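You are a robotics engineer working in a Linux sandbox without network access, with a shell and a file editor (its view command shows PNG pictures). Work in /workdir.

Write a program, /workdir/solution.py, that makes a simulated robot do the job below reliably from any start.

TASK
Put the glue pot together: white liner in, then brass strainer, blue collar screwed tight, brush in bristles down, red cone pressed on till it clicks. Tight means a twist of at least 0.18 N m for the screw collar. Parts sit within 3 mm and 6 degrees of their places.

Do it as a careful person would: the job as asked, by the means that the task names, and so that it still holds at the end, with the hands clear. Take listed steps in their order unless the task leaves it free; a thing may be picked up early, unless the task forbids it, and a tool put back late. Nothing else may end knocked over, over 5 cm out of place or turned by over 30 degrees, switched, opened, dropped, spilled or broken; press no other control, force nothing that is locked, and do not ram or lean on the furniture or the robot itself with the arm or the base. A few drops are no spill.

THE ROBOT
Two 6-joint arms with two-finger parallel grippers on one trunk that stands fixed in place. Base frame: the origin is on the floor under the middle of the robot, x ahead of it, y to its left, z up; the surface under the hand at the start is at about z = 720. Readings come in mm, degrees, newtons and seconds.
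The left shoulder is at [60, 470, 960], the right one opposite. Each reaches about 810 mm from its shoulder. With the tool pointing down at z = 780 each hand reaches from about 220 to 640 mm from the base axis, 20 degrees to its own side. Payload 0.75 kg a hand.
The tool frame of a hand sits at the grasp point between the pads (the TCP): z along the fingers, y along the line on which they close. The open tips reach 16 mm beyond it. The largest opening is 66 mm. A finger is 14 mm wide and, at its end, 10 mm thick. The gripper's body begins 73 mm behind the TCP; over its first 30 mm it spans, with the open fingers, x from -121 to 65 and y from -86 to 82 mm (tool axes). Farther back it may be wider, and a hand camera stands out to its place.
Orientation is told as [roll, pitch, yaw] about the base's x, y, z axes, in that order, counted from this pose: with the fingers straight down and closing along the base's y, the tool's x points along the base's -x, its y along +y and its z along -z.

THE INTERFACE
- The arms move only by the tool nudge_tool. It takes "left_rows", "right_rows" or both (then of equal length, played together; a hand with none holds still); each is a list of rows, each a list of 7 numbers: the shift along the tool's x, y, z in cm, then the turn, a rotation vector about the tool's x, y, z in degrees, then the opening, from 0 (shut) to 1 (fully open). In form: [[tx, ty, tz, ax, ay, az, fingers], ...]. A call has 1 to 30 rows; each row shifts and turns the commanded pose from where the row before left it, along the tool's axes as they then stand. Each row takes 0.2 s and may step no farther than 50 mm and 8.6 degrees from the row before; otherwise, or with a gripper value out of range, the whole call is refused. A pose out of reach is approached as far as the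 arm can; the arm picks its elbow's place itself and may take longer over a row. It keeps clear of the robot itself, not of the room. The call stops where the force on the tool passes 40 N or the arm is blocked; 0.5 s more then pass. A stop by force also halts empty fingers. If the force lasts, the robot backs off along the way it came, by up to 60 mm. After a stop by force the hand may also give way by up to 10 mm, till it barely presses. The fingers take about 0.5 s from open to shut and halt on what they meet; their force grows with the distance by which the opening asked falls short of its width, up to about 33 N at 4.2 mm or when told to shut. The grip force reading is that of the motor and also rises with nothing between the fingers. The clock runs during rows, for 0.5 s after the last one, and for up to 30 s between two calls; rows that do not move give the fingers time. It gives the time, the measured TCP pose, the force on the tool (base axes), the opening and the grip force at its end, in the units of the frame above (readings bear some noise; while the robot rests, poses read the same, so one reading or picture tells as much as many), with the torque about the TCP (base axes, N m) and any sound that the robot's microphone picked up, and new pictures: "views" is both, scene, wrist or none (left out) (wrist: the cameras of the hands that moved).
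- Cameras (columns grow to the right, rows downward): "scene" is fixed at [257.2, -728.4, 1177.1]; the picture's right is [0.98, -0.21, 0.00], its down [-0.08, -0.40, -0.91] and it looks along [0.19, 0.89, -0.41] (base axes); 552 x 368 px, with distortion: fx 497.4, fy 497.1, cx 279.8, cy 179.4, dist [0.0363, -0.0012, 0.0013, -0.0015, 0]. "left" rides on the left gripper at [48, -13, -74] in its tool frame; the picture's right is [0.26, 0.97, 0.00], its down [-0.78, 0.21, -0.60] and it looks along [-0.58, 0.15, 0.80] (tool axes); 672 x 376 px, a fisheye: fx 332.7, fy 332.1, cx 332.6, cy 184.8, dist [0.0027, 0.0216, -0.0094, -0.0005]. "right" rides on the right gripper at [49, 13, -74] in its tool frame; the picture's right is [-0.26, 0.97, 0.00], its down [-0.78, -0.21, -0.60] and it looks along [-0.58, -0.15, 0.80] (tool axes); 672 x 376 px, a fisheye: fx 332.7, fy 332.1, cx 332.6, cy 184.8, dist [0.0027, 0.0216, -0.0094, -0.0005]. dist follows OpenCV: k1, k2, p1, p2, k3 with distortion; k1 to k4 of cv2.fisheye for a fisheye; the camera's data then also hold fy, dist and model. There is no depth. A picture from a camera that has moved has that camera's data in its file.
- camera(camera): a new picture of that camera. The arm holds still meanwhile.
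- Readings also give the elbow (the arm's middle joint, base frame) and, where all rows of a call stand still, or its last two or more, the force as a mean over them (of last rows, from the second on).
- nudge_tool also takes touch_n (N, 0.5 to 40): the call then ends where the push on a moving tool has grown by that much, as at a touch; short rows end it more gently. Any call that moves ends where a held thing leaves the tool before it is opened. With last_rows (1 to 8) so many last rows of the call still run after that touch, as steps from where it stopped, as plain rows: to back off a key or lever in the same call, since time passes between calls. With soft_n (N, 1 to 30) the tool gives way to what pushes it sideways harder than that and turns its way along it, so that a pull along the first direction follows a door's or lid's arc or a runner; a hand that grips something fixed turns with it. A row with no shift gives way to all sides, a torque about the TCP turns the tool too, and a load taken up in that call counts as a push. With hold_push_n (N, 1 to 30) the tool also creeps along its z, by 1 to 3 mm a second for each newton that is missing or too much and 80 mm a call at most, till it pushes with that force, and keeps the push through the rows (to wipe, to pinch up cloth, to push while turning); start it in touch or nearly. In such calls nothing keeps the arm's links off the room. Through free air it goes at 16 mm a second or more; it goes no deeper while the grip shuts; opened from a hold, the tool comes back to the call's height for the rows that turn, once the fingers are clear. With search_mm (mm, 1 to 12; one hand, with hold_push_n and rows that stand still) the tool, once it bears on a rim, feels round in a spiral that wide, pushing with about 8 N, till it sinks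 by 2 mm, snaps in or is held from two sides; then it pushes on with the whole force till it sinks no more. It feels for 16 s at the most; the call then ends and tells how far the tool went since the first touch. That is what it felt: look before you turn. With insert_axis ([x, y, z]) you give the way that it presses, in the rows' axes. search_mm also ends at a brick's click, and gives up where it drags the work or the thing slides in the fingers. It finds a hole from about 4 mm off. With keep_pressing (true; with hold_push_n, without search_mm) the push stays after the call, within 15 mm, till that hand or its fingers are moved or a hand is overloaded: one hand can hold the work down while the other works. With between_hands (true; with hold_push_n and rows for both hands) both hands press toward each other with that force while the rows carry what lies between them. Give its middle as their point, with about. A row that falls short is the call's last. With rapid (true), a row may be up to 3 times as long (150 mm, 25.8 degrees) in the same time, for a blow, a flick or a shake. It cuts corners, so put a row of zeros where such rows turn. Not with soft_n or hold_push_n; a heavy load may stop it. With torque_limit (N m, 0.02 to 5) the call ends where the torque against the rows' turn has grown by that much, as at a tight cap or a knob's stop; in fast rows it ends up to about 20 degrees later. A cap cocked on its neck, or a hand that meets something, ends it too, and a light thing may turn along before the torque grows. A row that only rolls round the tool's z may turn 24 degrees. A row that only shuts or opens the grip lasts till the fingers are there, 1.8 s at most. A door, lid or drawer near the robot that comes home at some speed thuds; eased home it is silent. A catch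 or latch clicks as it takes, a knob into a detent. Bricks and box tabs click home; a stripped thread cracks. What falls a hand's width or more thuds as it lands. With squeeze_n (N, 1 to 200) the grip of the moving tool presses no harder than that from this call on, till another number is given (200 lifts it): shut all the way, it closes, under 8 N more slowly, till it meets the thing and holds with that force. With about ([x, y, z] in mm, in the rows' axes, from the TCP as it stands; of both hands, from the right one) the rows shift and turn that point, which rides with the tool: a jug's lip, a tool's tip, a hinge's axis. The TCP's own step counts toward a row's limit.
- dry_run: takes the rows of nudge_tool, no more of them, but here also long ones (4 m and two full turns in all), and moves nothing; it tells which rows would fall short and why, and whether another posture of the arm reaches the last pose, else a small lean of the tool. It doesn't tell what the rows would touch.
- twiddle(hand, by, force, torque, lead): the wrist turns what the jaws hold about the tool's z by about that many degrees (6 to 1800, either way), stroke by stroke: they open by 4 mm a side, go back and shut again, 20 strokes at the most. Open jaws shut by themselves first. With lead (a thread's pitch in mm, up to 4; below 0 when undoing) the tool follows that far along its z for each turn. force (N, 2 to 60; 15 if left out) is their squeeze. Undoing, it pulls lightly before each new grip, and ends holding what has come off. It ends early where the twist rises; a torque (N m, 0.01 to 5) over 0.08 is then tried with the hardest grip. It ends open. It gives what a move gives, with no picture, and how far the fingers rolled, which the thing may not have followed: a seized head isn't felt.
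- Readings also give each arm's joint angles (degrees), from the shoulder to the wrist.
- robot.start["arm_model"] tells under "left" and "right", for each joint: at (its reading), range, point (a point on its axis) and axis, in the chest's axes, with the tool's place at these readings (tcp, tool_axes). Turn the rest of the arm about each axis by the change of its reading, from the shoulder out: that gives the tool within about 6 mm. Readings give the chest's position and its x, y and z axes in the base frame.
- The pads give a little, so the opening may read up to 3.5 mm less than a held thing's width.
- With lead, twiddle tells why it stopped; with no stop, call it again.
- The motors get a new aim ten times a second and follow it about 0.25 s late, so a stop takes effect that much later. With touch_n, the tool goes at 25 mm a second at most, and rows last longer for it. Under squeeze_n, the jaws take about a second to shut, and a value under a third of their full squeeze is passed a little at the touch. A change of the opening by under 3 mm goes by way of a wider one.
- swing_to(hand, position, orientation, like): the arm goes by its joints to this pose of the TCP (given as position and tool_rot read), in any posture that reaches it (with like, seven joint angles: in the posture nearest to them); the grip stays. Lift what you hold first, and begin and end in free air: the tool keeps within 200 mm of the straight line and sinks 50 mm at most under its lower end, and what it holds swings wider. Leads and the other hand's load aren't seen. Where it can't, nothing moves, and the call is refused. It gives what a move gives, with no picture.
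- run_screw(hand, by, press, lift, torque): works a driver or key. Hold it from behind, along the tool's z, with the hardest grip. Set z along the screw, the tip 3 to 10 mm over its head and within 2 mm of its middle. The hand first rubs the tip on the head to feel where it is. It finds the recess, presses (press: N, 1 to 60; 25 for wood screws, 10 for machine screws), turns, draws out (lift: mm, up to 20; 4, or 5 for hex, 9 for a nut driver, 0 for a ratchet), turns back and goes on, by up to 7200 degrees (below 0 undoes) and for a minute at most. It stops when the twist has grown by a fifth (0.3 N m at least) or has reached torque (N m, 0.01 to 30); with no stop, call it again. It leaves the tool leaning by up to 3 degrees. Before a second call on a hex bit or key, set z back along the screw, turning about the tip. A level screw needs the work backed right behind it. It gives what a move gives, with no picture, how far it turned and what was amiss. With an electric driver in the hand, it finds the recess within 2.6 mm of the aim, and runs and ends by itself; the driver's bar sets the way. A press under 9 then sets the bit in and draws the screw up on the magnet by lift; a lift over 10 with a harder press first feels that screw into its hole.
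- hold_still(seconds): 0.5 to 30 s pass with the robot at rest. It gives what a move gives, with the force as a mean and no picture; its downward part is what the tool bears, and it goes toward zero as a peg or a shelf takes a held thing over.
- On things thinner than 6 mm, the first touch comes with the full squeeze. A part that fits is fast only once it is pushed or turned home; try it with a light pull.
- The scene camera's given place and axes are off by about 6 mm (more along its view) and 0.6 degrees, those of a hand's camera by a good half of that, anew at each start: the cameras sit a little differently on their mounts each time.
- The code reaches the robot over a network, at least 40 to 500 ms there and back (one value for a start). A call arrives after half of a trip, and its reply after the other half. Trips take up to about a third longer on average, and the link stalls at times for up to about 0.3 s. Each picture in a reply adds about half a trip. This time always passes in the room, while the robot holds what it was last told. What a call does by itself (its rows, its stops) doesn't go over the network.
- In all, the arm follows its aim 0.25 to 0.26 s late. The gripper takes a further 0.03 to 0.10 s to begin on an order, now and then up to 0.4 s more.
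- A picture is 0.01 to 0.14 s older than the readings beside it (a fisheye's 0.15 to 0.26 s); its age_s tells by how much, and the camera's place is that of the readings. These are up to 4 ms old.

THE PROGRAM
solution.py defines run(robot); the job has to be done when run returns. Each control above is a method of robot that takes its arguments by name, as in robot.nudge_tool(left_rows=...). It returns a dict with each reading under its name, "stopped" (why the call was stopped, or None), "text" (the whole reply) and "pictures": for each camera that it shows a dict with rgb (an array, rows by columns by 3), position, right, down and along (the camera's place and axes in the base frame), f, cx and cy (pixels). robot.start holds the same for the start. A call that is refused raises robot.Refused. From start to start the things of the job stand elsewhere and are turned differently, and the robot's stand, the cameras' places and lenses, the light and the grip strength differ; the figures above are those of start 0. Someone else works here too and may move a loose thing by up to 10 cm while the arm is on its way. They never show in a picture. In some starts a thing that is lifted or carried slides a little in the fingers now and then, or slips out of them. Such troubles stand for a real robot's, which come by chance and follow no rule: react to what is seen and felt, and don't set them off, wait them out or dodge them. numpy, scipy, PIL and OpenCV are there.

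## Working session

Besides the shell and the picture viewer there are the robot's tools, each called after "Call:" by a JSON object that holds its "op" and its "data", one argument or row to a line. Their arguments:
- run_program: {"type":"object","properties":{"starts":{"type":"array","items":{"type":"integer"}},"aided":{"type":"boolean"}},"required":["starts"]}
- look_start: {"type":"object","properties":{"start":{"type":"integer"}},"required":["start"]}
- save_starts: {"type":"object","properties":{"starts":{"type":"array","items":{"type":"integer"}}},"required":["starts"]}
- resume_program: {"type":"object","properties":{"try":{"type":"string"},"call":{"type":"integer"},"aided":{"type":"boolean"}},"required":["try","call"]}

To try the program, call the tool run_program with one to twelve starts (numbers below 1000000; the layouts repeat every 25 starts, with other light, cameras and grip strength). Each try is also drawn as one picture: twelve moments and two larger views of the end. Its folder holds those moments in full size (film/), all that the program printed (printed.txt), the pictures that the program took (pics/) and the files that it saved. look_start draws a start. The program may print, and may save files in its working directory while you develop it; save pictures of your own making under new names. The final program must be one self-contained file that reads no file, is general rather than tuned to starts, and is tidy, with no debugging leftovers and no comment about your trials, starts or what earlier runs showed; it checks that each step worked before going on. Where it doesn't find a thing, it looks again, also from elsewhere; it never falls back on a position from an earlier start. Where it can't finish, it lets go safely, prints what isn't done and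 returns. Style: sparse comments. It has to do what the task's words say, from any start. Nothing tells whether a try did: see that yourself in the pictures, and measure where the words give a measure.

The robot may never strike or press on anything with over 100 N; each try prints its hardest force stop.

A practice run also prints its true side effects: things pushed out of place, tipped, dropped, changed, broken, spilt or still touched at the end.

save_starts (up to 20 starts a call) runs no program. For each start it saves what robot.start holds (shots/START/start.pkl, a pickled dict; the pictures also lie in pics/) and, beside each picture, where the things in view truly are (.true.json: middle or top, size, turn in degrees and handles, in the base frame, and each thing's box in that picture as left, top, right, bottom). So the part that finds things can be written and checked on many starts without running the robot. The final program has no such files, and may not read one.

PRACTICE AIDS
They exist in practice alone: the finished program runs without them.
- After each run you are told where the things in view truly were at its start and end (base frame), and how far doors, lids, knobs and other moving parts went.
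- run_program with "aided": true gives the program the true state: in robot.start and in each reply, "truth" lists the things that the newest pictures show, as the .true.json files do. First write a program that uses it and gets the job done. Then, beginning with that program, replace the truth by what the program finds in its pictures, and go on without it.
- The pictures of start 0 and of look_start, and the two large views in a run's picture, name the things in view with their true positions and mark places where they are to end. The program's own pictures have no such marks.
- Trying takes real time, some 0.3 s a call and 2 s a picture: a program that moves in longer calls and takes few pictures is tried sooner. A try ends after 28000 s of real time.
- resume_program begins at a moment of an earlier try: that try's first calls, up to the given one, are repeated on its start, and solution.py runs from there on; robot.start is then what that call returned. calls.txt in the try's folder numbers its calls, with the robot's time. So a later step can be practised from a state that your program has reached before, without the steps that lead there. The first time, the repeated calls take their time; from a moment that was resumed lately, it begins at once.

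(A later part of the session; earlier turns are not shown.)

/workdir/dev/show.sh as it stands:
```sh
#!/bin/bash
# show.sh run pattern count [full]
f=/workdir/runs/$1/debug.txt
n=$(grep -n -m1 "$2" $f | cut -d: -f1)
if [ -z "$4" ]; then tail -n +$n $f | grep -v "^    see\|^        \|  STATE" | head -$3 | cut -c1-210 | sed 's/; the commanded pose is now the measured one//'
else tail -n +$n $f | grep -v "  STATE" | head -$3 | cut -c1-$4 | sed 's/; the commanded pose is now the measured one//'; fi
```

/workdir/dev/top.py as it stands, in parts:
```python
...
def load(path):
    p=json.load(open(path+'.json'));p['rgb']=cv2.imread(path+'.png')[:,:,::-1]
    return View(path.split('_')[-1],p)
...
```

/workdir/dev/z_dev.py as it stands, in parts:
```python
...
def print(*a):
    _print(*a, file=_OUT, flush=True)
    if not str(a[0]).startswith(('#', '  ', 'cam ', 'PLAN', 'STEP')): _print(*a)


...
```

Call:
{"op": "run_program", "data": {
  "starts": [0,11,13],
  "aided": true
}}

```text
start 0: the program ran to its end; ended at 526 s after 189 calls; force stops 0; side effects: none; picture: runs/019_start0/film.png
truly, at the start (base frame, mm): glue pot middle [457.0, -91.0, 759.0], turned -86.0 degrees; liner middle [526.0, 185.0, 755.0], turned -6.0 degrees; strainer middle [539.0, 60.0, 755.0], turned -27.0 degrees; pot brush middle [414.0, 47.0, 777.0], turned 87.0 degrees; screw collar middle [444.0, -239.0, 740.0], turned 71.0 degrees; cone cap middle [533.0, -221.0, 748.0], turned 46.0 degrees; brush holder middle [592.0, -60.0, 749.0], turned -90.0 degrees; gluer switch middle [682.0, 205.0, 831.0], turned to -45.0 degrees (shut -45.0, open 45.0); belt switch middle [682.0, 262.0, 831.0], turned to -45.0 degrees (shut -45.0, open 45.0); belt speed dial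 middle [682.0, 319.0, 831.0], turned to -45.0 degrees (shut -45.0, open 45.0)
truly, at the end (base frame, mm): glue pot middle [457.0, -91.0, 759.0], turned -86.0 degrees; pot brush middle [414.0, 47.0, 777.0], turned 87.0 degrees; screw collar middle [457.0, -91.0, 815.0], turned -157.0 degrees; cone cap middle [533.0, -221.0, 748.0], turned 46.0 degrees; heater switch middle [682.0, 376.0, 831.0], turned to -45.0 degrees (shut -45.0, open 45.0); belt speed dial middle [682.0, 319.0, 831.0], turned to -45.0 degrees (shut -45.0, open 45.0); temperature dial middle [682.0, 433.0, 831.0], turned to 0.0 degrees (shut -45.0, open 45.0); belt switch middle [682.0, 262.0, 831.0], turned to -45.0 degrees (shut -45.0, open 45.0); gluer switch middle [682.0, 205.0, 831.0], turned to -45.0 degrees (shut -45.0, open 45.0)
truly, parts that move: gluer switch turns from -45 (shut) to 45 (open) degrees: -45 at the start, -45 to -45 on the way, -45 at the end; belt switch turns from -45 (shut) to 45 (open) degrees: -45 at the start, -45 to -45 on the way, -45 at the end; belt speed dial turns from -45 (shut) to 45 (open) degrees: -45 at the start, -45 to -45 on the way, -45 at the end; heater switch turns from -45 (shut) to 45 (open) degrees: -45 at the start, -45 to -45 on the way, -45 at the end; temperature dial turns from -45 (shut) to 45 (open) degrees: 0 at the start, 0 to 0 on the way, 0 at the end
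With the collar: the right hand does not settle.
With the collar: something is in the way of the right hand.
With the collar: the right hand does not settle.
With the collar: something is in the way of the right hand.
With the collar: the right hand does not settle.
With the collar: the right hand does not settle.
With the collar: the right hand does not settle.
With the collar: the right hand does not settle.
With the collar: the right hand does not settle.
Giving up: the collar does not get into its place.
Not done: collar, brush, cone.
real 826 cpu 78 calls 189

start 11: the program ran to its end; ended at 507 s after 193 calls; force stops 0; side effects: none; picture: runs/019_start11/film.png
truly, at the start (base frame, mm): glue pot middle [379.0, -77.0, 759.0], turned -100.0 degrees; liner middle [459.0, 164.0, 755.0], turned 119.0 degrees; strainer middle [453.0, 51.0, 755.0], turned 101.0 degrees; pot brush middle [503.0, -78.0, 785.0], turned 73.0 degrees; screw collar middle [384.0, -217.0, 740.0], turned -94.0 degrees; cone cap middle [506.0, -253.0, 748.0], turned 42.0 degrees; brush holder middle [498.0, -56.0, 749.0], turned -99.0 degrees; gluer switch middle [632.0, 205.0, 831.0], turned to -45.0 degrees (shut -45.0, open 45.0); belt switch middle [632.0, 262.0, 831.0], turned to -45.0 degrees (shut -45.0, open 45.0); belt speed dial middle [632.0, 319.0, 831.0], turned to -45.0 degrees (shut -45.0, open 45.0)
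truly, at the end (base frame, mm): glue pot middle [380.0, -77.0, 759.0], turned -101.0 degrees; pot brush middle [503.0, -78.0, 785.0], turned 73.0 degrees; screw collar middle [380.0, -77.0, 815.0], turned 50.0 degrees; cone cap middle [506.0, -253.0, 748.0], turned 42.0 degrees; heater switch middle [632.0, 376.0, 831.0], turned to -45.0 degrees (shut -45.0, open 45.0); belt speed dial middle [632.0, 319.0, 831.0], turned to -45.0 degrees (shut -45.0, open 45.0); temperature dial middle [632.0, 433.0, 831.0], turned to 0.0 degrees (shut -45.0, open 45.0); belt switch middle [632.0, 262.0, 831.0], turned to -45.0 degrees (shut -45.0, open 45.0); gluer switch middle [632.0, 205.0, 831.0], turned to -45.0 degrees (shut -45.0, open 45.0); brush holder middle [498.0, -56.0, 749.0], turned -99.0 degrees
truly, parts that move: gluer switch turns from -45 (shut) to 45 (open) degrees: -45 at the start, -45 to -45 on the way, -45 at the end; belt switch turns from -45 (shut) to 45 (open) degrees: -45 at the start, -45 to -45 on the way, -45 at the end; belt speed dial turns from -45 (shut) to 45 (open) degrees: -45 at the start, -45 to -45 on the way, -45 at the end; heater switch turns from -45 (shut) to 45 (open) degrees: -45 at the start, -45 to -45 on the way, -45 at the end; temperature dial turns from -45 (shut) to 45 (open) degrees: 0 at the start, 0 to 0 on the way, 0 at the end
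With the collar: the right hand does not settle.
With the collar: the right hand does not settle.
With the collar: the right hand does not settle.
With the collar: the right hand does not settle.
With the collar: the right hand does not settle.
With the collar: the right hand does not settle.
With the collar: the right hand does not settle.
With the collar: the right hand does not settle.
With the collar: the right hand does not settle.
Giving up: the collar does not get into its place.
Not done: collar, brush, cone.
real 823 cpu 86 calls 193

start 13: the program ran to its end; ended at 617 s after 197 calls; force stops 0; side effects: none; picture: runs/019_start13/film.png
truly, at the start (base frame, mm): glue pot middle [476.0, 47.0, 759.0], turned -94.0 degrees; liner middle [436.0, 242.0, 755.0], turned -155.0 degrees; strainer middle [584.0, 164.0, 755.0], turned -106.0 degrees; pot brush middle [472.0, 155.0, 777.0], turned 0.0 degrees; screw collar middle [431.0, -171.0, 740.0], turned -91.0 degrees; cone cap middle [586.0, -199.0, 748.0], turned -96.0 degrees; brush holder middle [592.0, 40.0, 749.0], turned -90.0 degrees; gluer switch middle [682.0, 305.0, 831.0], turned to -45.0 degrees (shut -45.0, open 45.0); belt switch middle [682.0, 362.0, 831.0], turned to -45.0 degrees (shut -45.0, open 45.0); belt speed dial middle [682.0, 419.0, 831.0], turned to -45.0 degrees (shut -45.0, open 45.0)
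truly, at the end (base frame, mm): glue pot middle [469.0, 50.0, 759.0], turned -93.0 degrees; screw collar middle [469.0, 50.0, 810.0], turned 53.0 degrees; cone cap middle [469.0, 50.0, 849.0], turned -96.0 degrees; belt switch middle [682.0, 362.0, 831.0], turned to -45.0 degrees (shut -45.0, open 45.0); belt speed dial middle [682.0, 419.0, 831.0], turned to -45.0 degrees (shut -45.0, open 45.0); gluer switch middle [682.0, 305.0, 831.0], turned to -45.0 degrees (shut -45.0, open 45.0); heater switch middle [682.0, 476.0, 831.0], turned to -45.0 degrees (shut -45.0, open 45.0); temperature dial middle [682.0, 533.0, 831.0], turned to 0.0 degrees (shut -45.0, open 45.0)
truly, parts that move: gluer switch turns from -45 (shut) to 45 (open) degrees: -45 at the start, -45 to -45 on the way, -45 at the end; belt switch turns from -45 (shut) to 45 (open) degrees: -45 at the start, -45 to -45 on the way, -45 at the end; belt speed dial turns from -45 (shut) to 45 (open) degrees: -45 at the start, -45 to -45 on the way, -45 at the end; heater switch turns from -45 (shut) to 45 (open) degrees: -45 at the start, -45 to -45 on the way, -45 at the end; temperature dial turns from -45 (shut) to 45 (open) degrees: 0 at the start, 0 to 0 on the way, 0 at the end
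The glue pot is put together.
real 1147 cpu 112 calls 197
```

```bash
cd /workdir; dev/show.sh 019_start0 "STEP stroke" 50 250
```

```text
STEP stroke right
    seating collar [6. 0. 0.]
#75 t243.6 nudge r n20  p[458.3 -93.4 861.9] F[-0.9  0.4  2.4] Tz-0.02 op66.0/0.0 
#76 t246.1 nudge r n9  p[456.6 -91.9 851.3] F[1.4 0.1 2.9] Tz0.02 op66.0/0.1 
    miss [1.  2.1 0.5]
#77 t248.8 nudge r n10  p[458.1 -93.7 846.7] F[0.7 0.9 3. ] Tz0.03 op66.0/0.0 
    miss [1.6 2.4 0.6]
#78 t251.4 nudge r n9  p[457.1 -91.7 849.9] F[2.6 3.  2.4] Tz0.01 op66.0/0.0 
    miss [0.9 0.7 0.1]
    see #79 r:pot(119,0.99,1.3) r:col(489,0.79,0.4) r:bru(144,0.89,1.7) r:hol(207,0.88,1.6) l:pot(120,0.83,0.8) l:col(99,0.91,0.7) l:bru(76,0.84,1.5) l:hol(76,0.84,1.0)
        pot*[455.3 -89.4 720.7][0. 0.] T[ 1.7 -1.6 -0.2]t0y-86 | col*[455.1 -89.4 796.3][-0.1  0.1] at[-0.3 -0.  75.6] T[ 2.  -1.7 -0.1]t0y80
    miss [0.8 0.8 0.2]
#80 t255.9 nudge r n7 touch_=14 p[457.5 -92.3 821.4] F[2.3 3.  1.9] Tz0.0 op66.0/0.1 
#81 t257.2 nudge r n2  p[457.4 -92.5 821. ] F[-1.8 -1.2  5. ] Tz-0.02 op58.0/33.6 
#82 t262.8 nudge r n30 hold_p=8 torque=0.2 p[457.7 -91.7 818.9] F[-2.2  0.7  9.2] Tz0.03 op58.0/33.3 ['right hand out of reach, approached as far as the arm can: row 25 (row 25: joint 6 at its end (1 is at the shoulder); short by 0.0 mm and 1.0 degre
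#83 t263.7 nudge r n2 hold_p=8 p[457.8 -91.6 818.7] F[ 3.7  5.9 15.3] Tz0.05 op58.0/33.2 ['right hand out of reach, approached as far as the arm can: row 1 (row 1: joint 6 at its end (1 is at the shoulder); short by 0.0 mm and 0.0 degrees)']
#84 t264.6 nudge r n2 hold_p=8 p[457.8 -91.6 818.7] F[ 3.3  5.  14.2] Tz0.04 op58.0/32.6 ['right hand out of reach, approached as far as the arm can: row 1 (row 1: joint 6 at its end (1 is at the shoulder); short by 0.0 mm and 0.0 degrees)']
#85 t265.6 nudge r n2 hold_p=8 p[457.8 -91.7 818.6] F[ 0.8  5.4 15.1] Tz0.02 op58.0/32.8 ['right hand out of reach, approached as far as the arm can: row 1 (row 1: joint 6 at its end (1 is at the shoulder); short by 0.0 mm and 0.0 degrees)']
#86 t266.4 nudge r n2 hold_p=8 p[457.8 -91.7 818.6] F[ 0.7  6.  13.1] Tz0.02 op58.0/32.6 ['right hand out of reach, approached as far as the arm can: row 1 (row 1: joint 6 at its end (1 is at the shoulder); short by 0.0 mm and 0.0 degrees)']
#87 t267.3 nudge r n2 hold_p=8 p[457.8 -91.7 818.6] F[ 2.5  7.7 13.6] Tz0.07 op58.0/33.2 ['right hand out of reach, approached as far as the arm can: row 1 (row 1: joint 6 at its end (1 is at the shoulder); short by 0.0 mm and 0.0 degrees)']
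#88 t268.2 nudge r n2 hold_p=8 p[457.8 -91.7 818.6] F[ 1.7  7.8 14.6] Tz0.05 op58.0/33.4 ['right hand out of reach, approached as far as the arm can: row 1 (row 1: joint 6 at its end (1 is at the shoulder); short by 0.0 mm and 0.0 degrees)']
#89 t269.1 nudge r n2 hold_p=8 p[457.8 -91.7 818.6] F[ 3.2 10.8 13. ] Tz0.06 op58.0/33.0 ['right hand out of reach, approached as far as the arm can: row 1 (row 1: joint 6 at its end (1 is at the shoulder); short by 0.0 mm and 0.0 degrees)']
#90 t269.9 nudge r n2 hold_p=8 p[457.9 -91.7 818.6] F[ 3.4 10.9 13.3] Tz0.01 op58.0/33.2 ['right hand out of reach, approached as far as the arm can: row 1 (row 1: joint 6 at its end (1 is at the shoulder); short by 0.0 mm and 0.0 degrees)']
#91 t270.8 nudge r n2 hold_p=8 p[457.9 -91.8 818.6] F[-1.6  7.5 12.7] Tz0.0 op58.0/33.2 ['right hand out of reach, approached as far as the arm can: row 1 (row 1: joint 6 at its end (1 is at the shoulder); short by 0.0 mm and 0.0 degrees)']
#92 t271.6 nudge r n2 hold_p=8 p[458.1 -91.8 818.6] F[ 2.  11.8 12.8] Tz0.05 op58.0/33.1 ['right hand out of reach, approached as far as the arm can: row 1 (row 1: joint 6 at its end (1 is at the shoulder); short by 0.0 mm and 0.0 degrees)']
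#93 t272.5 nudge r n2 hold_p=8 p[458.2 -91.9 818.6] F[ 0.1 11.5 13.2] Tz0.01 op58.0/33.0 ['right hand out of reach, approached as far as the arm can: row 1 (row 1: joint 6 at its end (1 is at the shoulder); short by 0.0 mm and 0.0 degrees)']
#94 t273.4 nudge r n2 hold_p=8 p[458.4 -92.  818.8] F[-6.4  5.2  9.7] Tz0.08 op58.0/33.1 ['right hand out of reach, approached as far as the arm can: row 1 (row 1: joint 6 at its end (1 is at the shoulder); short by 0.0 mm and 0.0 degrees)']
#95 t274.2 nudge r n2 hold_p=8 p[458.6 -92.2 818.9] F[-4.6  6.8  9.8] Tz0.02 op58.0/32.8 ['right hand out of reach, approached as far as the arm can: row 1 (row 1: joint 6 at its end (1 is at the shoulder); short by 0.0 mm and 0.0 degrees)']
#96 t275.1 nudge r n2 hold_p=8 p[458.7 -92.3 819. ] F[-4.1  8.6 11.8] Tz0.02 op58.0/33.3 ['right hand out of reach, approached as far as the arm can: row 1 (row 1: joint 6 at its end (1 is at the shoulder); short by 0.0 mm and 0.0 degrees)']
#97 t276.0 nudge r n2 hold_p=8 p[458.8 -92.5 819.1] F[-3.4  9.4 11.2] Tz0.01 op58.0/33.5 ['right hand out of reach, approached as far as the arm can: row 1 (row 1: joint 6 at its end (1 is at the shoulder); short by 0.0 mm and 0.0 degrees)']
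#98 t277.9 nudge r n2  p[458.7 -91.8 818.9] F[4.9 4.6 0. ] Tz-0.03 op66.1/0.0 ['right hand out of reach, approached as far as the arm can: row 1 (row 1: joint 6 at its end (1 is at the shoulder); short by 0.0 mm and 4.0 degrees)']
#99 t280.5 nudge r n9  p[ 467.  -110.9  867.3] F[-1.8 -0.5 -4.9] Tz-0.01 op66.1/0.1 
    see #100 l:pot(120,0.84,0.6) l:col(99,0.89,2.2) l:bru(76,0.89,1.6) l:hol(76,0.84,1.0) r:pot(123,0.95,1.8) r:col(419,0.85,0.9) r:bru(142,0.92,1.5) r:con(85,0.98,1.7)
        pot*[455.3 -89.4 720.6][0. 0.] T[ 1.6 -1.6 -0.1]t0y-86 | col*[455.2 -89.3 795.3][0.  0.4] at[-0.2  0.1 74.7] T[ 1.8 -1.9 -0.1]t0y-157
    seating collar [5.2 0.3 0.3]
STEP stroke right
    seating collar [5.2 0.3 0.3]
#101 t289.7 nudge r n30  p[ 472.3 -119.9  876.3] F[-1.8 -2.3  0.2] Tz-0.01 op66.1/0.2 
#102 t295.2 nudge r n24  p[ 466.9 -113.7  858.7] F[2.4 1.3 3. ] Tz0.0 op66.1/0.0 
#103 t297.9 nudge r n10  p[ 467.9 -113.7  842.1] F[2.2 1.3 2.2] Tz0.0 op66.1/0.0 
    miss [23.7  6.   0.3]
#104 t300.6 nudge r n10  p[ 468.4 -113.1  841.5] F[ 0.5 -0.1  2.6] Tz0.02 op66.1/0.1 
    miss [23.4  6.6  0.5]
#105 t303.3 nudge r n10  p[ 468.1 -114.4  839.3] F[2.5 1.6 2.6] Tz0.02 op66.1/0.0 
    miss [24.4  8.8  0.3]
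#106 t306.0 nudge r n10  p[ 467.7 -113.2  840.3] F[2.6 2.5 3.4] Tz0.02 op66.1/0.0 
    miss [23.1  7.8  0.3]
#107 t308.8 nudge r n10  p[ 468.  -115.6  838.6] F[3.5 3.  2.7] Tz0.04 op66.1/0.1 
    miss [25.4  9.5  0.2]
#108 t311.6 nudge r n10  p[ 468.9 -114.2  841.2] F[-0.9 -1.5  3.1] Tz0.03 op66.1/0.0 
```

```bash
cd /workdir; python - <<'E'
import pickle
for r in ('019_start0','019_start11','019_start13'):
    L=pickle.load(open(f'runs/{r}/log.pkl','rb'))
    print(r)
    for i,(m,kw,rep) in enumerate(L):
        if 'torque_limit' in kw:
            h='left' if 'left_rows' in kw else 'right'
            print(i,h,L[i-1][2][h+'_joint angles'],rep[h+'_joint angles'],rep[h+'_tool_rot'])
print(L[0][2]['arm_model']['right']['range'],L[0][2]['arm_model']['left']['range'])
L=pickle.load(open(f'runs/019_start0/log.pkl','rb'))
for i in range(96,110):print(i,L[i][2]['right_joint angles'],L[i][2]['right_tool_rot'], L[i][2]['text'][-300:].replace('\n',' | ') if i in(98,) else '')
E
grep -n "160" -B6 -A6 bak/src_a/*.py | head -60; ls runs/018_start1
```

```text
019_start0
82 right [43.1, 48.1, 0.0, 60.4, 1.3, 71.4, -73.6] [43.2, 48.1, 0.0, 60.8, 1.1, 70.5, 174.9] [-1.0, 0.6, -132.1]
019_start11
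83 right [50.2, 39.4, 0.0, 76.6, 1.5, 64.2, -58.5] [50.2, 39.4, 0.0, 77.1, 1.5, 63.5, 174.8] [-1.4, 0.0, -125.4]
019_start13
100 left [47.1, 57.2, 0.0, 43.0, -2.4, 77.0, 161.3] [47.2, 57.7, 0.0, 42.4, -2.4, 77.3, -138.3] [0.0, 3.5, 174.2]
113 left [47.2, 58.4, 0.0, 41.4, -2.4, 77.8, 161.7] [47.1, 58.1, 0.0, 42.3, -2.4, 76.8, -137.6] [0.1, 3.6, 174.9]
126 left [47.1, 57.8, 0.0, 42.9, -2.5, 76.9, 161.4] [47.1, 58.3, 0.0, 42.2, -2.0, 76.9, -89.5] [2.5, 1.9, -136.9]
127 left [47.1, 58.3, 0.0, 42.2, -2.0, 76.9, -89.5] [47.2, 58.4, 0.0, 42.1, -2.2, 77.2, -138.0] [-0.1, 3.1, 174.4]
140 left [47.2, 58.0, 0.0, 42.4, -2.4, 76.8, 161.5] [47.1, 58.1, 0.0, 42.3, -2.3, 77.0, 42.0] [0.0, -3.5, -5.5]
141 left [47.1, 58.1, 0.0, 42.3, -2.3, 77.0, 42.0] [47.2, 58.1, 0.0, 42.4, -2.4, 76.9, -26.9] [3.3, -1.3, -74.5]
[[-175.0, 175.0], [-104.0, 70.0], [0.0, 0.0], [2.0, 178.0], [-175.0, 175.0], [-105.0, 126.0], [-175.0, 175.0]] [[-175.0, 175.0], [-104.0, 70.0], [0.0, 0.0], [2.0, 178.0], [-175.0, 175.0], [-105.0, 126.0], [-175.0, 175.0]]
96 [42.6, 47.9, 0.0, 61.3, 2.5, 69.8, 175.1] [-2.3, 1.1, -133.4] 
97 [42.5, 47.8, 0.0, 61.3, 2.6, 69.8, 175.0] [-2.4, 1.1, -133.4] 
98 [42.7, 47.8, 0.0, 61.4, 2.4, 69.6, 175.0] [-2.2, 1.3, -133.2] d out of reach, approached as far as the arm can: row 1 (row 1: joint 6 at its end (1 is at the shoulder); short by 0.0 mm and 4.0 degrees) | right joints allow a turn about the tool's z of: [0.0, -350.0] | chest position: [0.1, 0.2, 960.1] | chest axes: [[1.0, 0.0, 0.0], [0.0, 1.0, 0.0], [0.0, 0.0, 1.0]]
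99 [40.4, 42.2, 0.0, 62.3, 2.8, 73.6, 172.4] [-2.4, 2.1, -132.8] 
100 [40.4, 42.2, 0.0, 62.2, 2.8, 73.6, 172.4] [-2.4, 2.2, -132.8] 
101 [39.7, 41.9, 0.0, 61.1, 1.9, 75.9, 22.8] [2.1, -0.3, 16.4] 
102 [40.9, 43.4, 0.0, 61.7, 0.9, 74.4, -75.4] [-0.2, -1.0, 116.0] 
103 [40.8, 45.0, 0.0, 62.1, 0.8, 72.7, -75.3] [0.0, -0.9, 115.8] 
104 [40.9, 45.0, 0.0, 62.1, 0.6, 72.4, -75.2] [-0.2, -0.7, 115.9] 
105 [40.7, 45.1, 0.0, 62.5, 1.0, 72.2, -75.4] [0.0, -1.0, 115.8] 
106 [40.8, 45.1, 0.0, 62.3, 1.0, 72.4, -75.3] [0.0, -1.0, 115.8] 
107 [40.6, 45.1, 0.0, 62.7, 1.1, 72.3, -75.5] [0.3, -1.0, 115.7] 
108 [40.7, 45.2, 0.0, 62.0, 0.8, 72.7, -75.2] [0.0, -0.9, 115.6] 
109 [40.8, 45.4, 0.0, 61.9, 0.8, 72.8, -75.1] [0.2, -0.7, 115.6] 
calls.txt
debug.txt
film
film.png
log.pkl
pics
printed.txt
solution.py
state102.pkl
state114.pkl
state134.pkl
state144.pkl
state163.pkl
state174.pkl
state188.pkl
state21.pkl
state34.pkl
state45.pkl
state58.pkl
state70.pkl
state79.pkl
state91.pkl
```

```bash
cd /workdir; grep -n "def stroke" -A48 runs/018_start1/solution.py | head -70; grep -n "def play" -A14 runs/018_start1/solution.py;  grep -n "def roll" -A10 runs/018_start1/solution.py; python - <<'E'
import pickle
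L=pickle.load(open(f'runs/019_start0/log.pkl','rb'))
for i in (82,83,97,98,99): print(i,[l for l in L[i][2]['text'].split('\n') if not l.startswith(('left','chest','right_'))])
E
```

```text
1435:    def stroke(self, hand):
1436-        """Turns the collar by most of a turn while pressing the pot down. Returns the twist that it then bears."""
1437-        rig, world, arm = self.rig, self.world, self.rig.arms[hand]
1438-        top = PARTS["collar"].seat + self.seating("collar")[0] + 29.7
1439-        sense = -1 if self.cocked else 1
1440-        heading = sense * 160 - arm.chain.posture(world.pose("pot")[0] + top * UP, DOWN)[5]
1441-        arm.grip = 1.0
1442-        goal = self.hover(hand, top + 7, heading, 1.0)
1443-        rig.shift(hand, *goal(-28))
1444-        rig.grip(hand, 0)
1445-        before, twists = arm.q[5], [0.0]
1446-        try:
1447-            if abs(arm.opening - PARTS["collar"].width) > 5:
1448-                raise Trouble("the fingers have missed the collar")
1449-            if self.cocked:
1450-                rig.roll(hand, -min(self.turned + 40, 300), 8, hold_push_n=3)
1451-            else:
1452-                quick = np.clip(850 - self.turned, 0, 300)
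1453-                stop = quick and rig.roll(hand, quick, 10, hold_push_n=8, torque_limit=0.2)
1454-                stop = stop or (quick < 300 and rig.roll(hand, 300 - quick, 4, hold_push_n=8, torque_limit=0.2))
1455-                while stop and len(twists) < 16 and twists[-1] < 0.4:
1456-                    rig.roll(hand, 1, 0.5, hold_push_n=8)
1457-                    twists.append(arm.twist)
1458-        finally:
1459-            self.turned = max(0.0, self.turned + before - arm.q[5])
1460-            self.let_go("collar", hand)
1461-        world.loosen("pot", [1.5, 1.5, 0, 0, 0, 0])
1462-        world.nodes["collar"].base[2] -= (before - arm.q[5]) / 180
1463-        world.loosen("collar", [0.2, 0.2, 1, 0.5, 0.5, 0])
1464-        rig.rise(hand, 35)
1465-        rig.look(hand, other(hand), wanted=["pot"])
1466-        return max(twists[-1] - 0.1, np.mean(twists[-3:]))
1467-
1468-    def tighten(self, hand):
1469-        twist = self.stroke(hand)
1470-        height, _, lean = self.seating("collar")
1471-        self.cocked = twist > 0.27 and (height > 2.5 or lean > 4)
1472-        return twist > 0.27 and not self.cocked
1473-
1474-    def push_home(self, name, hand, force):
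1475-        """Presses on the part's top with the fingertips."""
1476-        rig, world, shape = self.rig, self.world, SHAPES[name]
1477-        top = PARTS[name].seat + self.seating(name)[0] + shape.height
1478-        rig.arms[hand].grip = (10 if name == "cone" else 2 * shape.radius - 12) / 66
1479-        self.hover(hand, top + 7, bearing(world.pose("pot")[0] - rig.arms[hand].chain.shoulder), 1.2)
1480-        rig.press(hand, force, 30)
1481-        world.put(name, "pot", PARTS[name].seat * UP, np.eye(3), [0.8, 0.8, 1.5, 0.7, 0.7, 0.1])
1482-        rig.rise(hand, 35)
1483-        rig.look(hand, other(hand), "scene", wanted=["pot"])
918:    def play(self, hand, rows, **options):
919-        """Plays the rows, and returns why they were cut short, if they were."""
920-        for first in range(0, len(rows), 30):
921-            reply = self.robot.nudge_tool(**{hand + "_rows": rows[first:first + 30]}, **options)
922-            self.read(reply)
923-            if reply["stopped"] or "out of reach" in reply["text"]:
924-                self.arms[hand].resume()
925-                return reply["stopped"] or "out of reach"
926-        return None
927-
928-    def follow(self, hand, path):
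929-        arm = self.arms[hand]
930-        stop = self.play(hand, arm.follow(path) + arm.rest(1))
931-        if stop:
932-            raise Trouble(stop)
977:    def roll(self, hand, turn, pace, **options):
978-        """Turns the tool about its own axis, and returns why that was cut short, if it was."""
979-        arm, count = self.arms[hand], int(np.ceil(abs(turn) / pace))
980-        stop = self.play(hand, [[0, 0, 0, 0, 0, float(turn / count), arm.grip]] * count, **options)
981-        arm.resume()
982-        return stop
983-
984-    def outline(self, hand):
985-        """Points on the hand and on what it holds, in the tool frame."""
986-        points = hand_points(max(self.arms[hand].opening, 66 * self.arms[hand].grip))
987-        for name in self.world.carried_by(hand):
82 ['time: 262.8', 'right hand out of reach, approached as far as the arm can: row 25 (row 25: joint 6 at its end (1 is at the shoulder); short by 0.0 mm and 1.0 degrees)', "right joints allow a turn about the tool's z of: [0.0, -350.0]"]
83 ['time: 263.7', 'right hand out of reach, approached as far as the arm can: row 1 (row 1: joint 6 at its end (1 is at the shoulder); short by 0.0 mm and 0.0 degrees)', "right joints allow a turn about the tool's z of: [0.0, -350.0]"]
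97 ['time: 276.0', 'right hand out of reach, approached as far as the arm can: row 1 (row 1: joint 6 at its end (1 is at the shoulder); short by 0.0 mm and 0.0 degrees)', "right joints allow a turn about the tool's z of: [0.0, -350.0]"]
98 ['time: 277.9', 'right hand out of reach, approached as far as the arm can: row 1 (row 1: joint 6 at its end (1 is at the shoulder); short by 0.0 mm and 4.0 degrees)', "right joints allow a turn about the tool's z of: [0.0, -350.0]"]
99 ['time: 280.5', "right joints allow a turn about the tool's z of: [0.0, -340.0]"]
```

```bash
cd /workdir; python - <<'E'
import pickle,glob
for r in sorted(glob.glob('runs/018_*'))[:12]:
    L=pickle.load(open(f'{r}/log.pkl','rb'))
    out=[]
    for i,(m,kw,rep) in enumerate(L):
        if 'torque_limit' in kw:
            h='left' if 'left_rows' in kw else 'right'
            out.append((h[0],L[i-1][2][h+'_joint angles'][6],rep[h+'_joint angles'][6]))
    print(r,out[:2],L[0][2]['arm_model']['right']['axis'][6],L[0][2]['arm_model']['left']['axis'][6])
E
diff <(grep -n "class Chain" -A70 runs/018_start1/solution.py | cut -d- -f2-) <(grep -n "class Chain" -A70 solution.py| cut -d- -f2-); grep -n "def hover" -A24 runs/018_start1/solution.py; grep -n "def upright_hand" -A8 runs/018_start1/solution.py
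```

```text
runs/018_start0 [('r', -72.7, 174.7), ('r', -73.4, 174.8)] [-0.0086, -0.0063, -0.9999] [0.0081, -0.0122, 0.9999]
runs/018_start1 [('l', 164.3, -135.2), ('l', 164.0, -135.5)] [-0.0078, -0.0123, -0.9999] [0.0108, -0.0073, 0.9999]
runs/018_start11 [('r', -58.5, 175.0), ('r', -59.2, 174.8)] [-0.011, -0.0069, -0.9999] [0.0087, -0.0109, 0.9999]
runs/018_start12 [('r', -60.6, 174.9), ('r', -60.2, 174.8)] [-0.0069, -0.0083, -0.9999] [0.0087, -0.0088, 0.9999]
runs/018_start13 [('l', 161.5, -138.0), ('l', 161.7, -137.8)] [-0.007, -0.0096, -0.9999] [0.0084, -0.0078, 0.9999]
runs/018_start18 [('r', -84.7, 174.8), ('r', -84.2, 175.0)] [-0.0094, -0.0085, -0.9999] [0.0101, -0.0082, 0.9999]
runs/018_start20 [] [-0.0084, -0.0146, -0.9999] [0.0107, -0.0016, 0.9999]
runs/018_start3 [('l', 157.8, -141.5), ('l', 157.8, -141.9)] [-0.0083, -0.0128, -0.9999] [0.0067, -0.0057, 1.0]
runs/018_start4 [('l', 162.8, -136.4), ('l', 162.9, -136.3)] [-0.0073, -0.0103, -0.9999] [0.0086, -0.0081, 0.9999]
runs/018_start5 [('l', 160.6, -138.9), ('l', 160.5, -139.0)] [-0.0079, -0.0099, -0.9999] [0.0074, -0.0073, 0.9999]
runs/018_start7 [('l', 160.1, -139.3), ('l', 160.0, -139.4)] [-0.0088, -0.0117, -0.9999] [0.0095, -0.006, 0.9999]
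runs/018_start9 [('l', 161.9, -137.4), ('l', 161.9, -137.6)] [-0.0088, -0.0114, -0.9999] [0.0094, -0.0053, 0.9999]
1c1
< 223:class Chain:
---
> 226:class Chain:
1420:    def hover(self, hand, height, heading, tolerance):
1421-        """Brings the hand straight over the pot, with its fingertips this high above the pot's foot."""
1422-        place = self.world.pose("pot")[0]
1423-
1424-        def goal(higher=0):
1425-            return self.world.pose("pot")[0] + (height + higher + 16) * UP, leaning(heading, 0)
1426-
1427-        def look():
1428-            self.expect("pot", place, hand, other(hand))
1429-
1430-        self.stand_by(other(hand))
1431-        self.rig.travel(hand, self.rig.within_reach(hand, *goal(25)), goal()[1])
1432-        self.settle(hand, goal, FINGER_TIP * UP, tolerance, look)
1433-        return goal
1434-
1435-    def stroke(self, hand):
1436-        """Turns the collar by most of a turn while pressing the pot down. Returns the twist that it then bears."""
1437-        rig, world, arm = self.rig, self.world, self.rig.arms[hand]
1438-        top = PARTS["collar"].seat + self.seating("collar")[0] + 29.7
1439-        sense = -1 if self.cocked else 1
1440-        heading = sense * 160 - arm.chain.posture(world.pose("pot")[0] + top * UP, DOWN)[5]
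1441-        arm.grip = 1.0
1442-        goal = self.hover(hand, top + 7, heading, 1.0)
1443-        rig.shift(hand, *goal(-28))
1444-        rig.grip(hand, 0)
1174:    def upright_hand(self, pot):
1175-        """The hand that can stand straight over a pot at this place, if any."""
1176-        stretch, hand = min((self.rig.arms[hand].chain.stretch(pot + 128 * UP, DOWN), hand) for hand in HANDS)
1177-        return hand if stretch < self.rig.REACH else None
1178-
1179-    def pot_place(self):
1180-        """The nearest place with room to spare for a hand straight over it, to which the pot can be slid."""
1181-        pot, obstacles = self.world.pose("pot")[0], self.rig.obstacles(["pot", *self.world.carried_by("pot")])
1182-        for distance in range(10, 200, 5):
```

```bash
cd /workdir; python - <<'E'
import pickle,glob,re,collections
C=collections.Counter()
for r in sorted(glob.glob('runs/01[0-9]_*')):
    try:L=pickle.load(open(f'{r}/log.pkl','rb'))
    except: continue
    for i,(m,kw,rep) in enumerate(L[1:]):
        ex=[re.sub(r'-?[\d.]+','N',l) for l in rep['text'].split('\n') if l and not l.startswith(('left_','right_','chest','time')) and 'joints allow' not in l and 'camera' not in l]
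        C[(m,tuple(sorted(k for k in kw if not k.endswith('_rows') and k!='views')),tuple(ex))]+=1
for k,v in sorted(C.items()):print(v,k)
E
```

```text
3561 ('nudge_tool', (), ())
2 ('nudge_tool', (), ('heard: pop',))
2 ('nudge_tool', (), ('heard: snap',))
1 ('nudge_tool', (), ('heard: thud', 'stops so far: N, the hardest at N N', 'stopped in row N (left hand): the force on the tool passed its limit at N N (the readings are from after the stop); the commanded pose is now the measured one'))
1 ('nudge_tool', (), ('heard: thud, thud', 'stops so far: N, the hardest at N N'))
5 ('nudge_tool', (), ('right hand out of reach, approached as far as the arm can: row N (row N: joint N at its end (N is at the shoulder); short by N mm and N degrees)',))
1 ('nudge_tool', (), ('stopped in row N (left hand): the held thing left the tool; the commanded pose is now the measured one',))
89 ('nudge_tool', (), ('stops so far: N, the hardest at N N',))
5 ('nudge_tool', (), ('stops so far: N, the hardest at N N', 'stopped in row N (left hand): the force on the tool passed its limit at N N (the readings are from after the stop); the commanded pose is now the measured one'))
2 ('nudge_tool', (), ('stops so far: N, the hardest at N N', 'stopped in row N (left hand): the held thing left the tool; the commanded pose is now the measured one'))
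7 ('nudge_tool', (), ('stops so far: N, the hardest at N N', 'stopped in row N (right hand): the force on the tool passed its limit at N N (the readings are from after the stop); the commanded pose is now the measured one'))
74 ('nudge_tool', ('hold_push_n',), ())
270 ('nudge_tool', ('hold_push_n',), ('right hand out of reach, approached as far as the arm can: row N (row N: joint N at its end (N is at the shoulder); short by N mm and N degrees)',))
143 ('nudge_tool', ('hold_push_n', 'insert_axis'), ())
9 ('nudge_tool', ('hold_push_n', 'insert_axis'), ('heard: snap',))
2 ('nudge_tool', ('hold_push_n', 'insert_axis'), ('stops so far: N, the hardest at N N',))
8 ('nudge_tool', ('hold_push_n', 'insert_axis', 'search_mm'), ('the left tool went since the first touch: [N, N, N]',))
7 ('nudge_tool', ('hold_push_n', 'insert_axis', 'search_mm'), ('the left tool went since the first touch: [N, N, N]', 'stopped in row N (left hand): it sank and bears again, or is held from two sides; the commanded pose is now the measured one'))
1 ('nudge_tool', ('hold_push_n', 'insert_axis', 'search_mm'), ('the right tool went since the first touch: [N, N, N]', 'stopped in row N (right hand): it sank and bears again, or is held from two sides; the commanded pose is now the measured one'))
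63 ('nudge_tool', ('hold_push_n', 'torque_limit'), ())
18 ('nudge_tool', ('hold_push_n', 'torque_limit'), ('right hand out of reach, approached as far as the arm can: row N (row N: joint N at its end (N is at the shoulder); short by N mm and N degrees)',))
10 ('nudge_tool', ('hold_push_n', 'torque_limit'), ('stopped in row N (left hand): the torque grew by the amount asked; the commanded pose is now the measured one',))
4 ('nudge_tool', ('hold_push_n', 'torque_limit'), ('stopped in row N (right hand): the torque grew by the amount asked; the commanded pose is now the measured one',))
20 ('nudge_tool', ('torque_limit',), ())
30 ('nudge_tool', ('touch_n',), ())
3 ('nudge_tool', ('touch_n',), ("stopped in row N (left hand): the force on the tool changed by as much as was asked; the commanded pose now lies on the row's line, as far along as the tool got",))
1 ('nudge_tool', ('touch_n',), ("stopped in row N (right hand): the force on the tool changed by as much as was asked; the commanded pose now lies on the row's line, as far along as the tool got",))
1 ('twiddle', ('by', 'force', 'hand', 'lead', 'torque'), ('fingers rolled: N', 'strokes: N'))
1 ('twiddle', ('by', 'force', 'hand', 'lead', 'torque'), ('fingers rolled: N', 'strokes: N', 'stopped: the grip shut on nothing'))
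2 ('twiddle', ('by', 'force', 'hand', 'lead', 'torque'), ('fingers rolled: N', 'strokes: N', 'stopped: the jaws are shut, and hold nothing'))
2 ('twiddle', ('by', 'force', 'hand', 'lead', 'torque'), ('stopped: the force on the tool changed by as much as was asked; the commanded pose is now the measured one', 'fingers rolled: N', 'strokes: N'))
```

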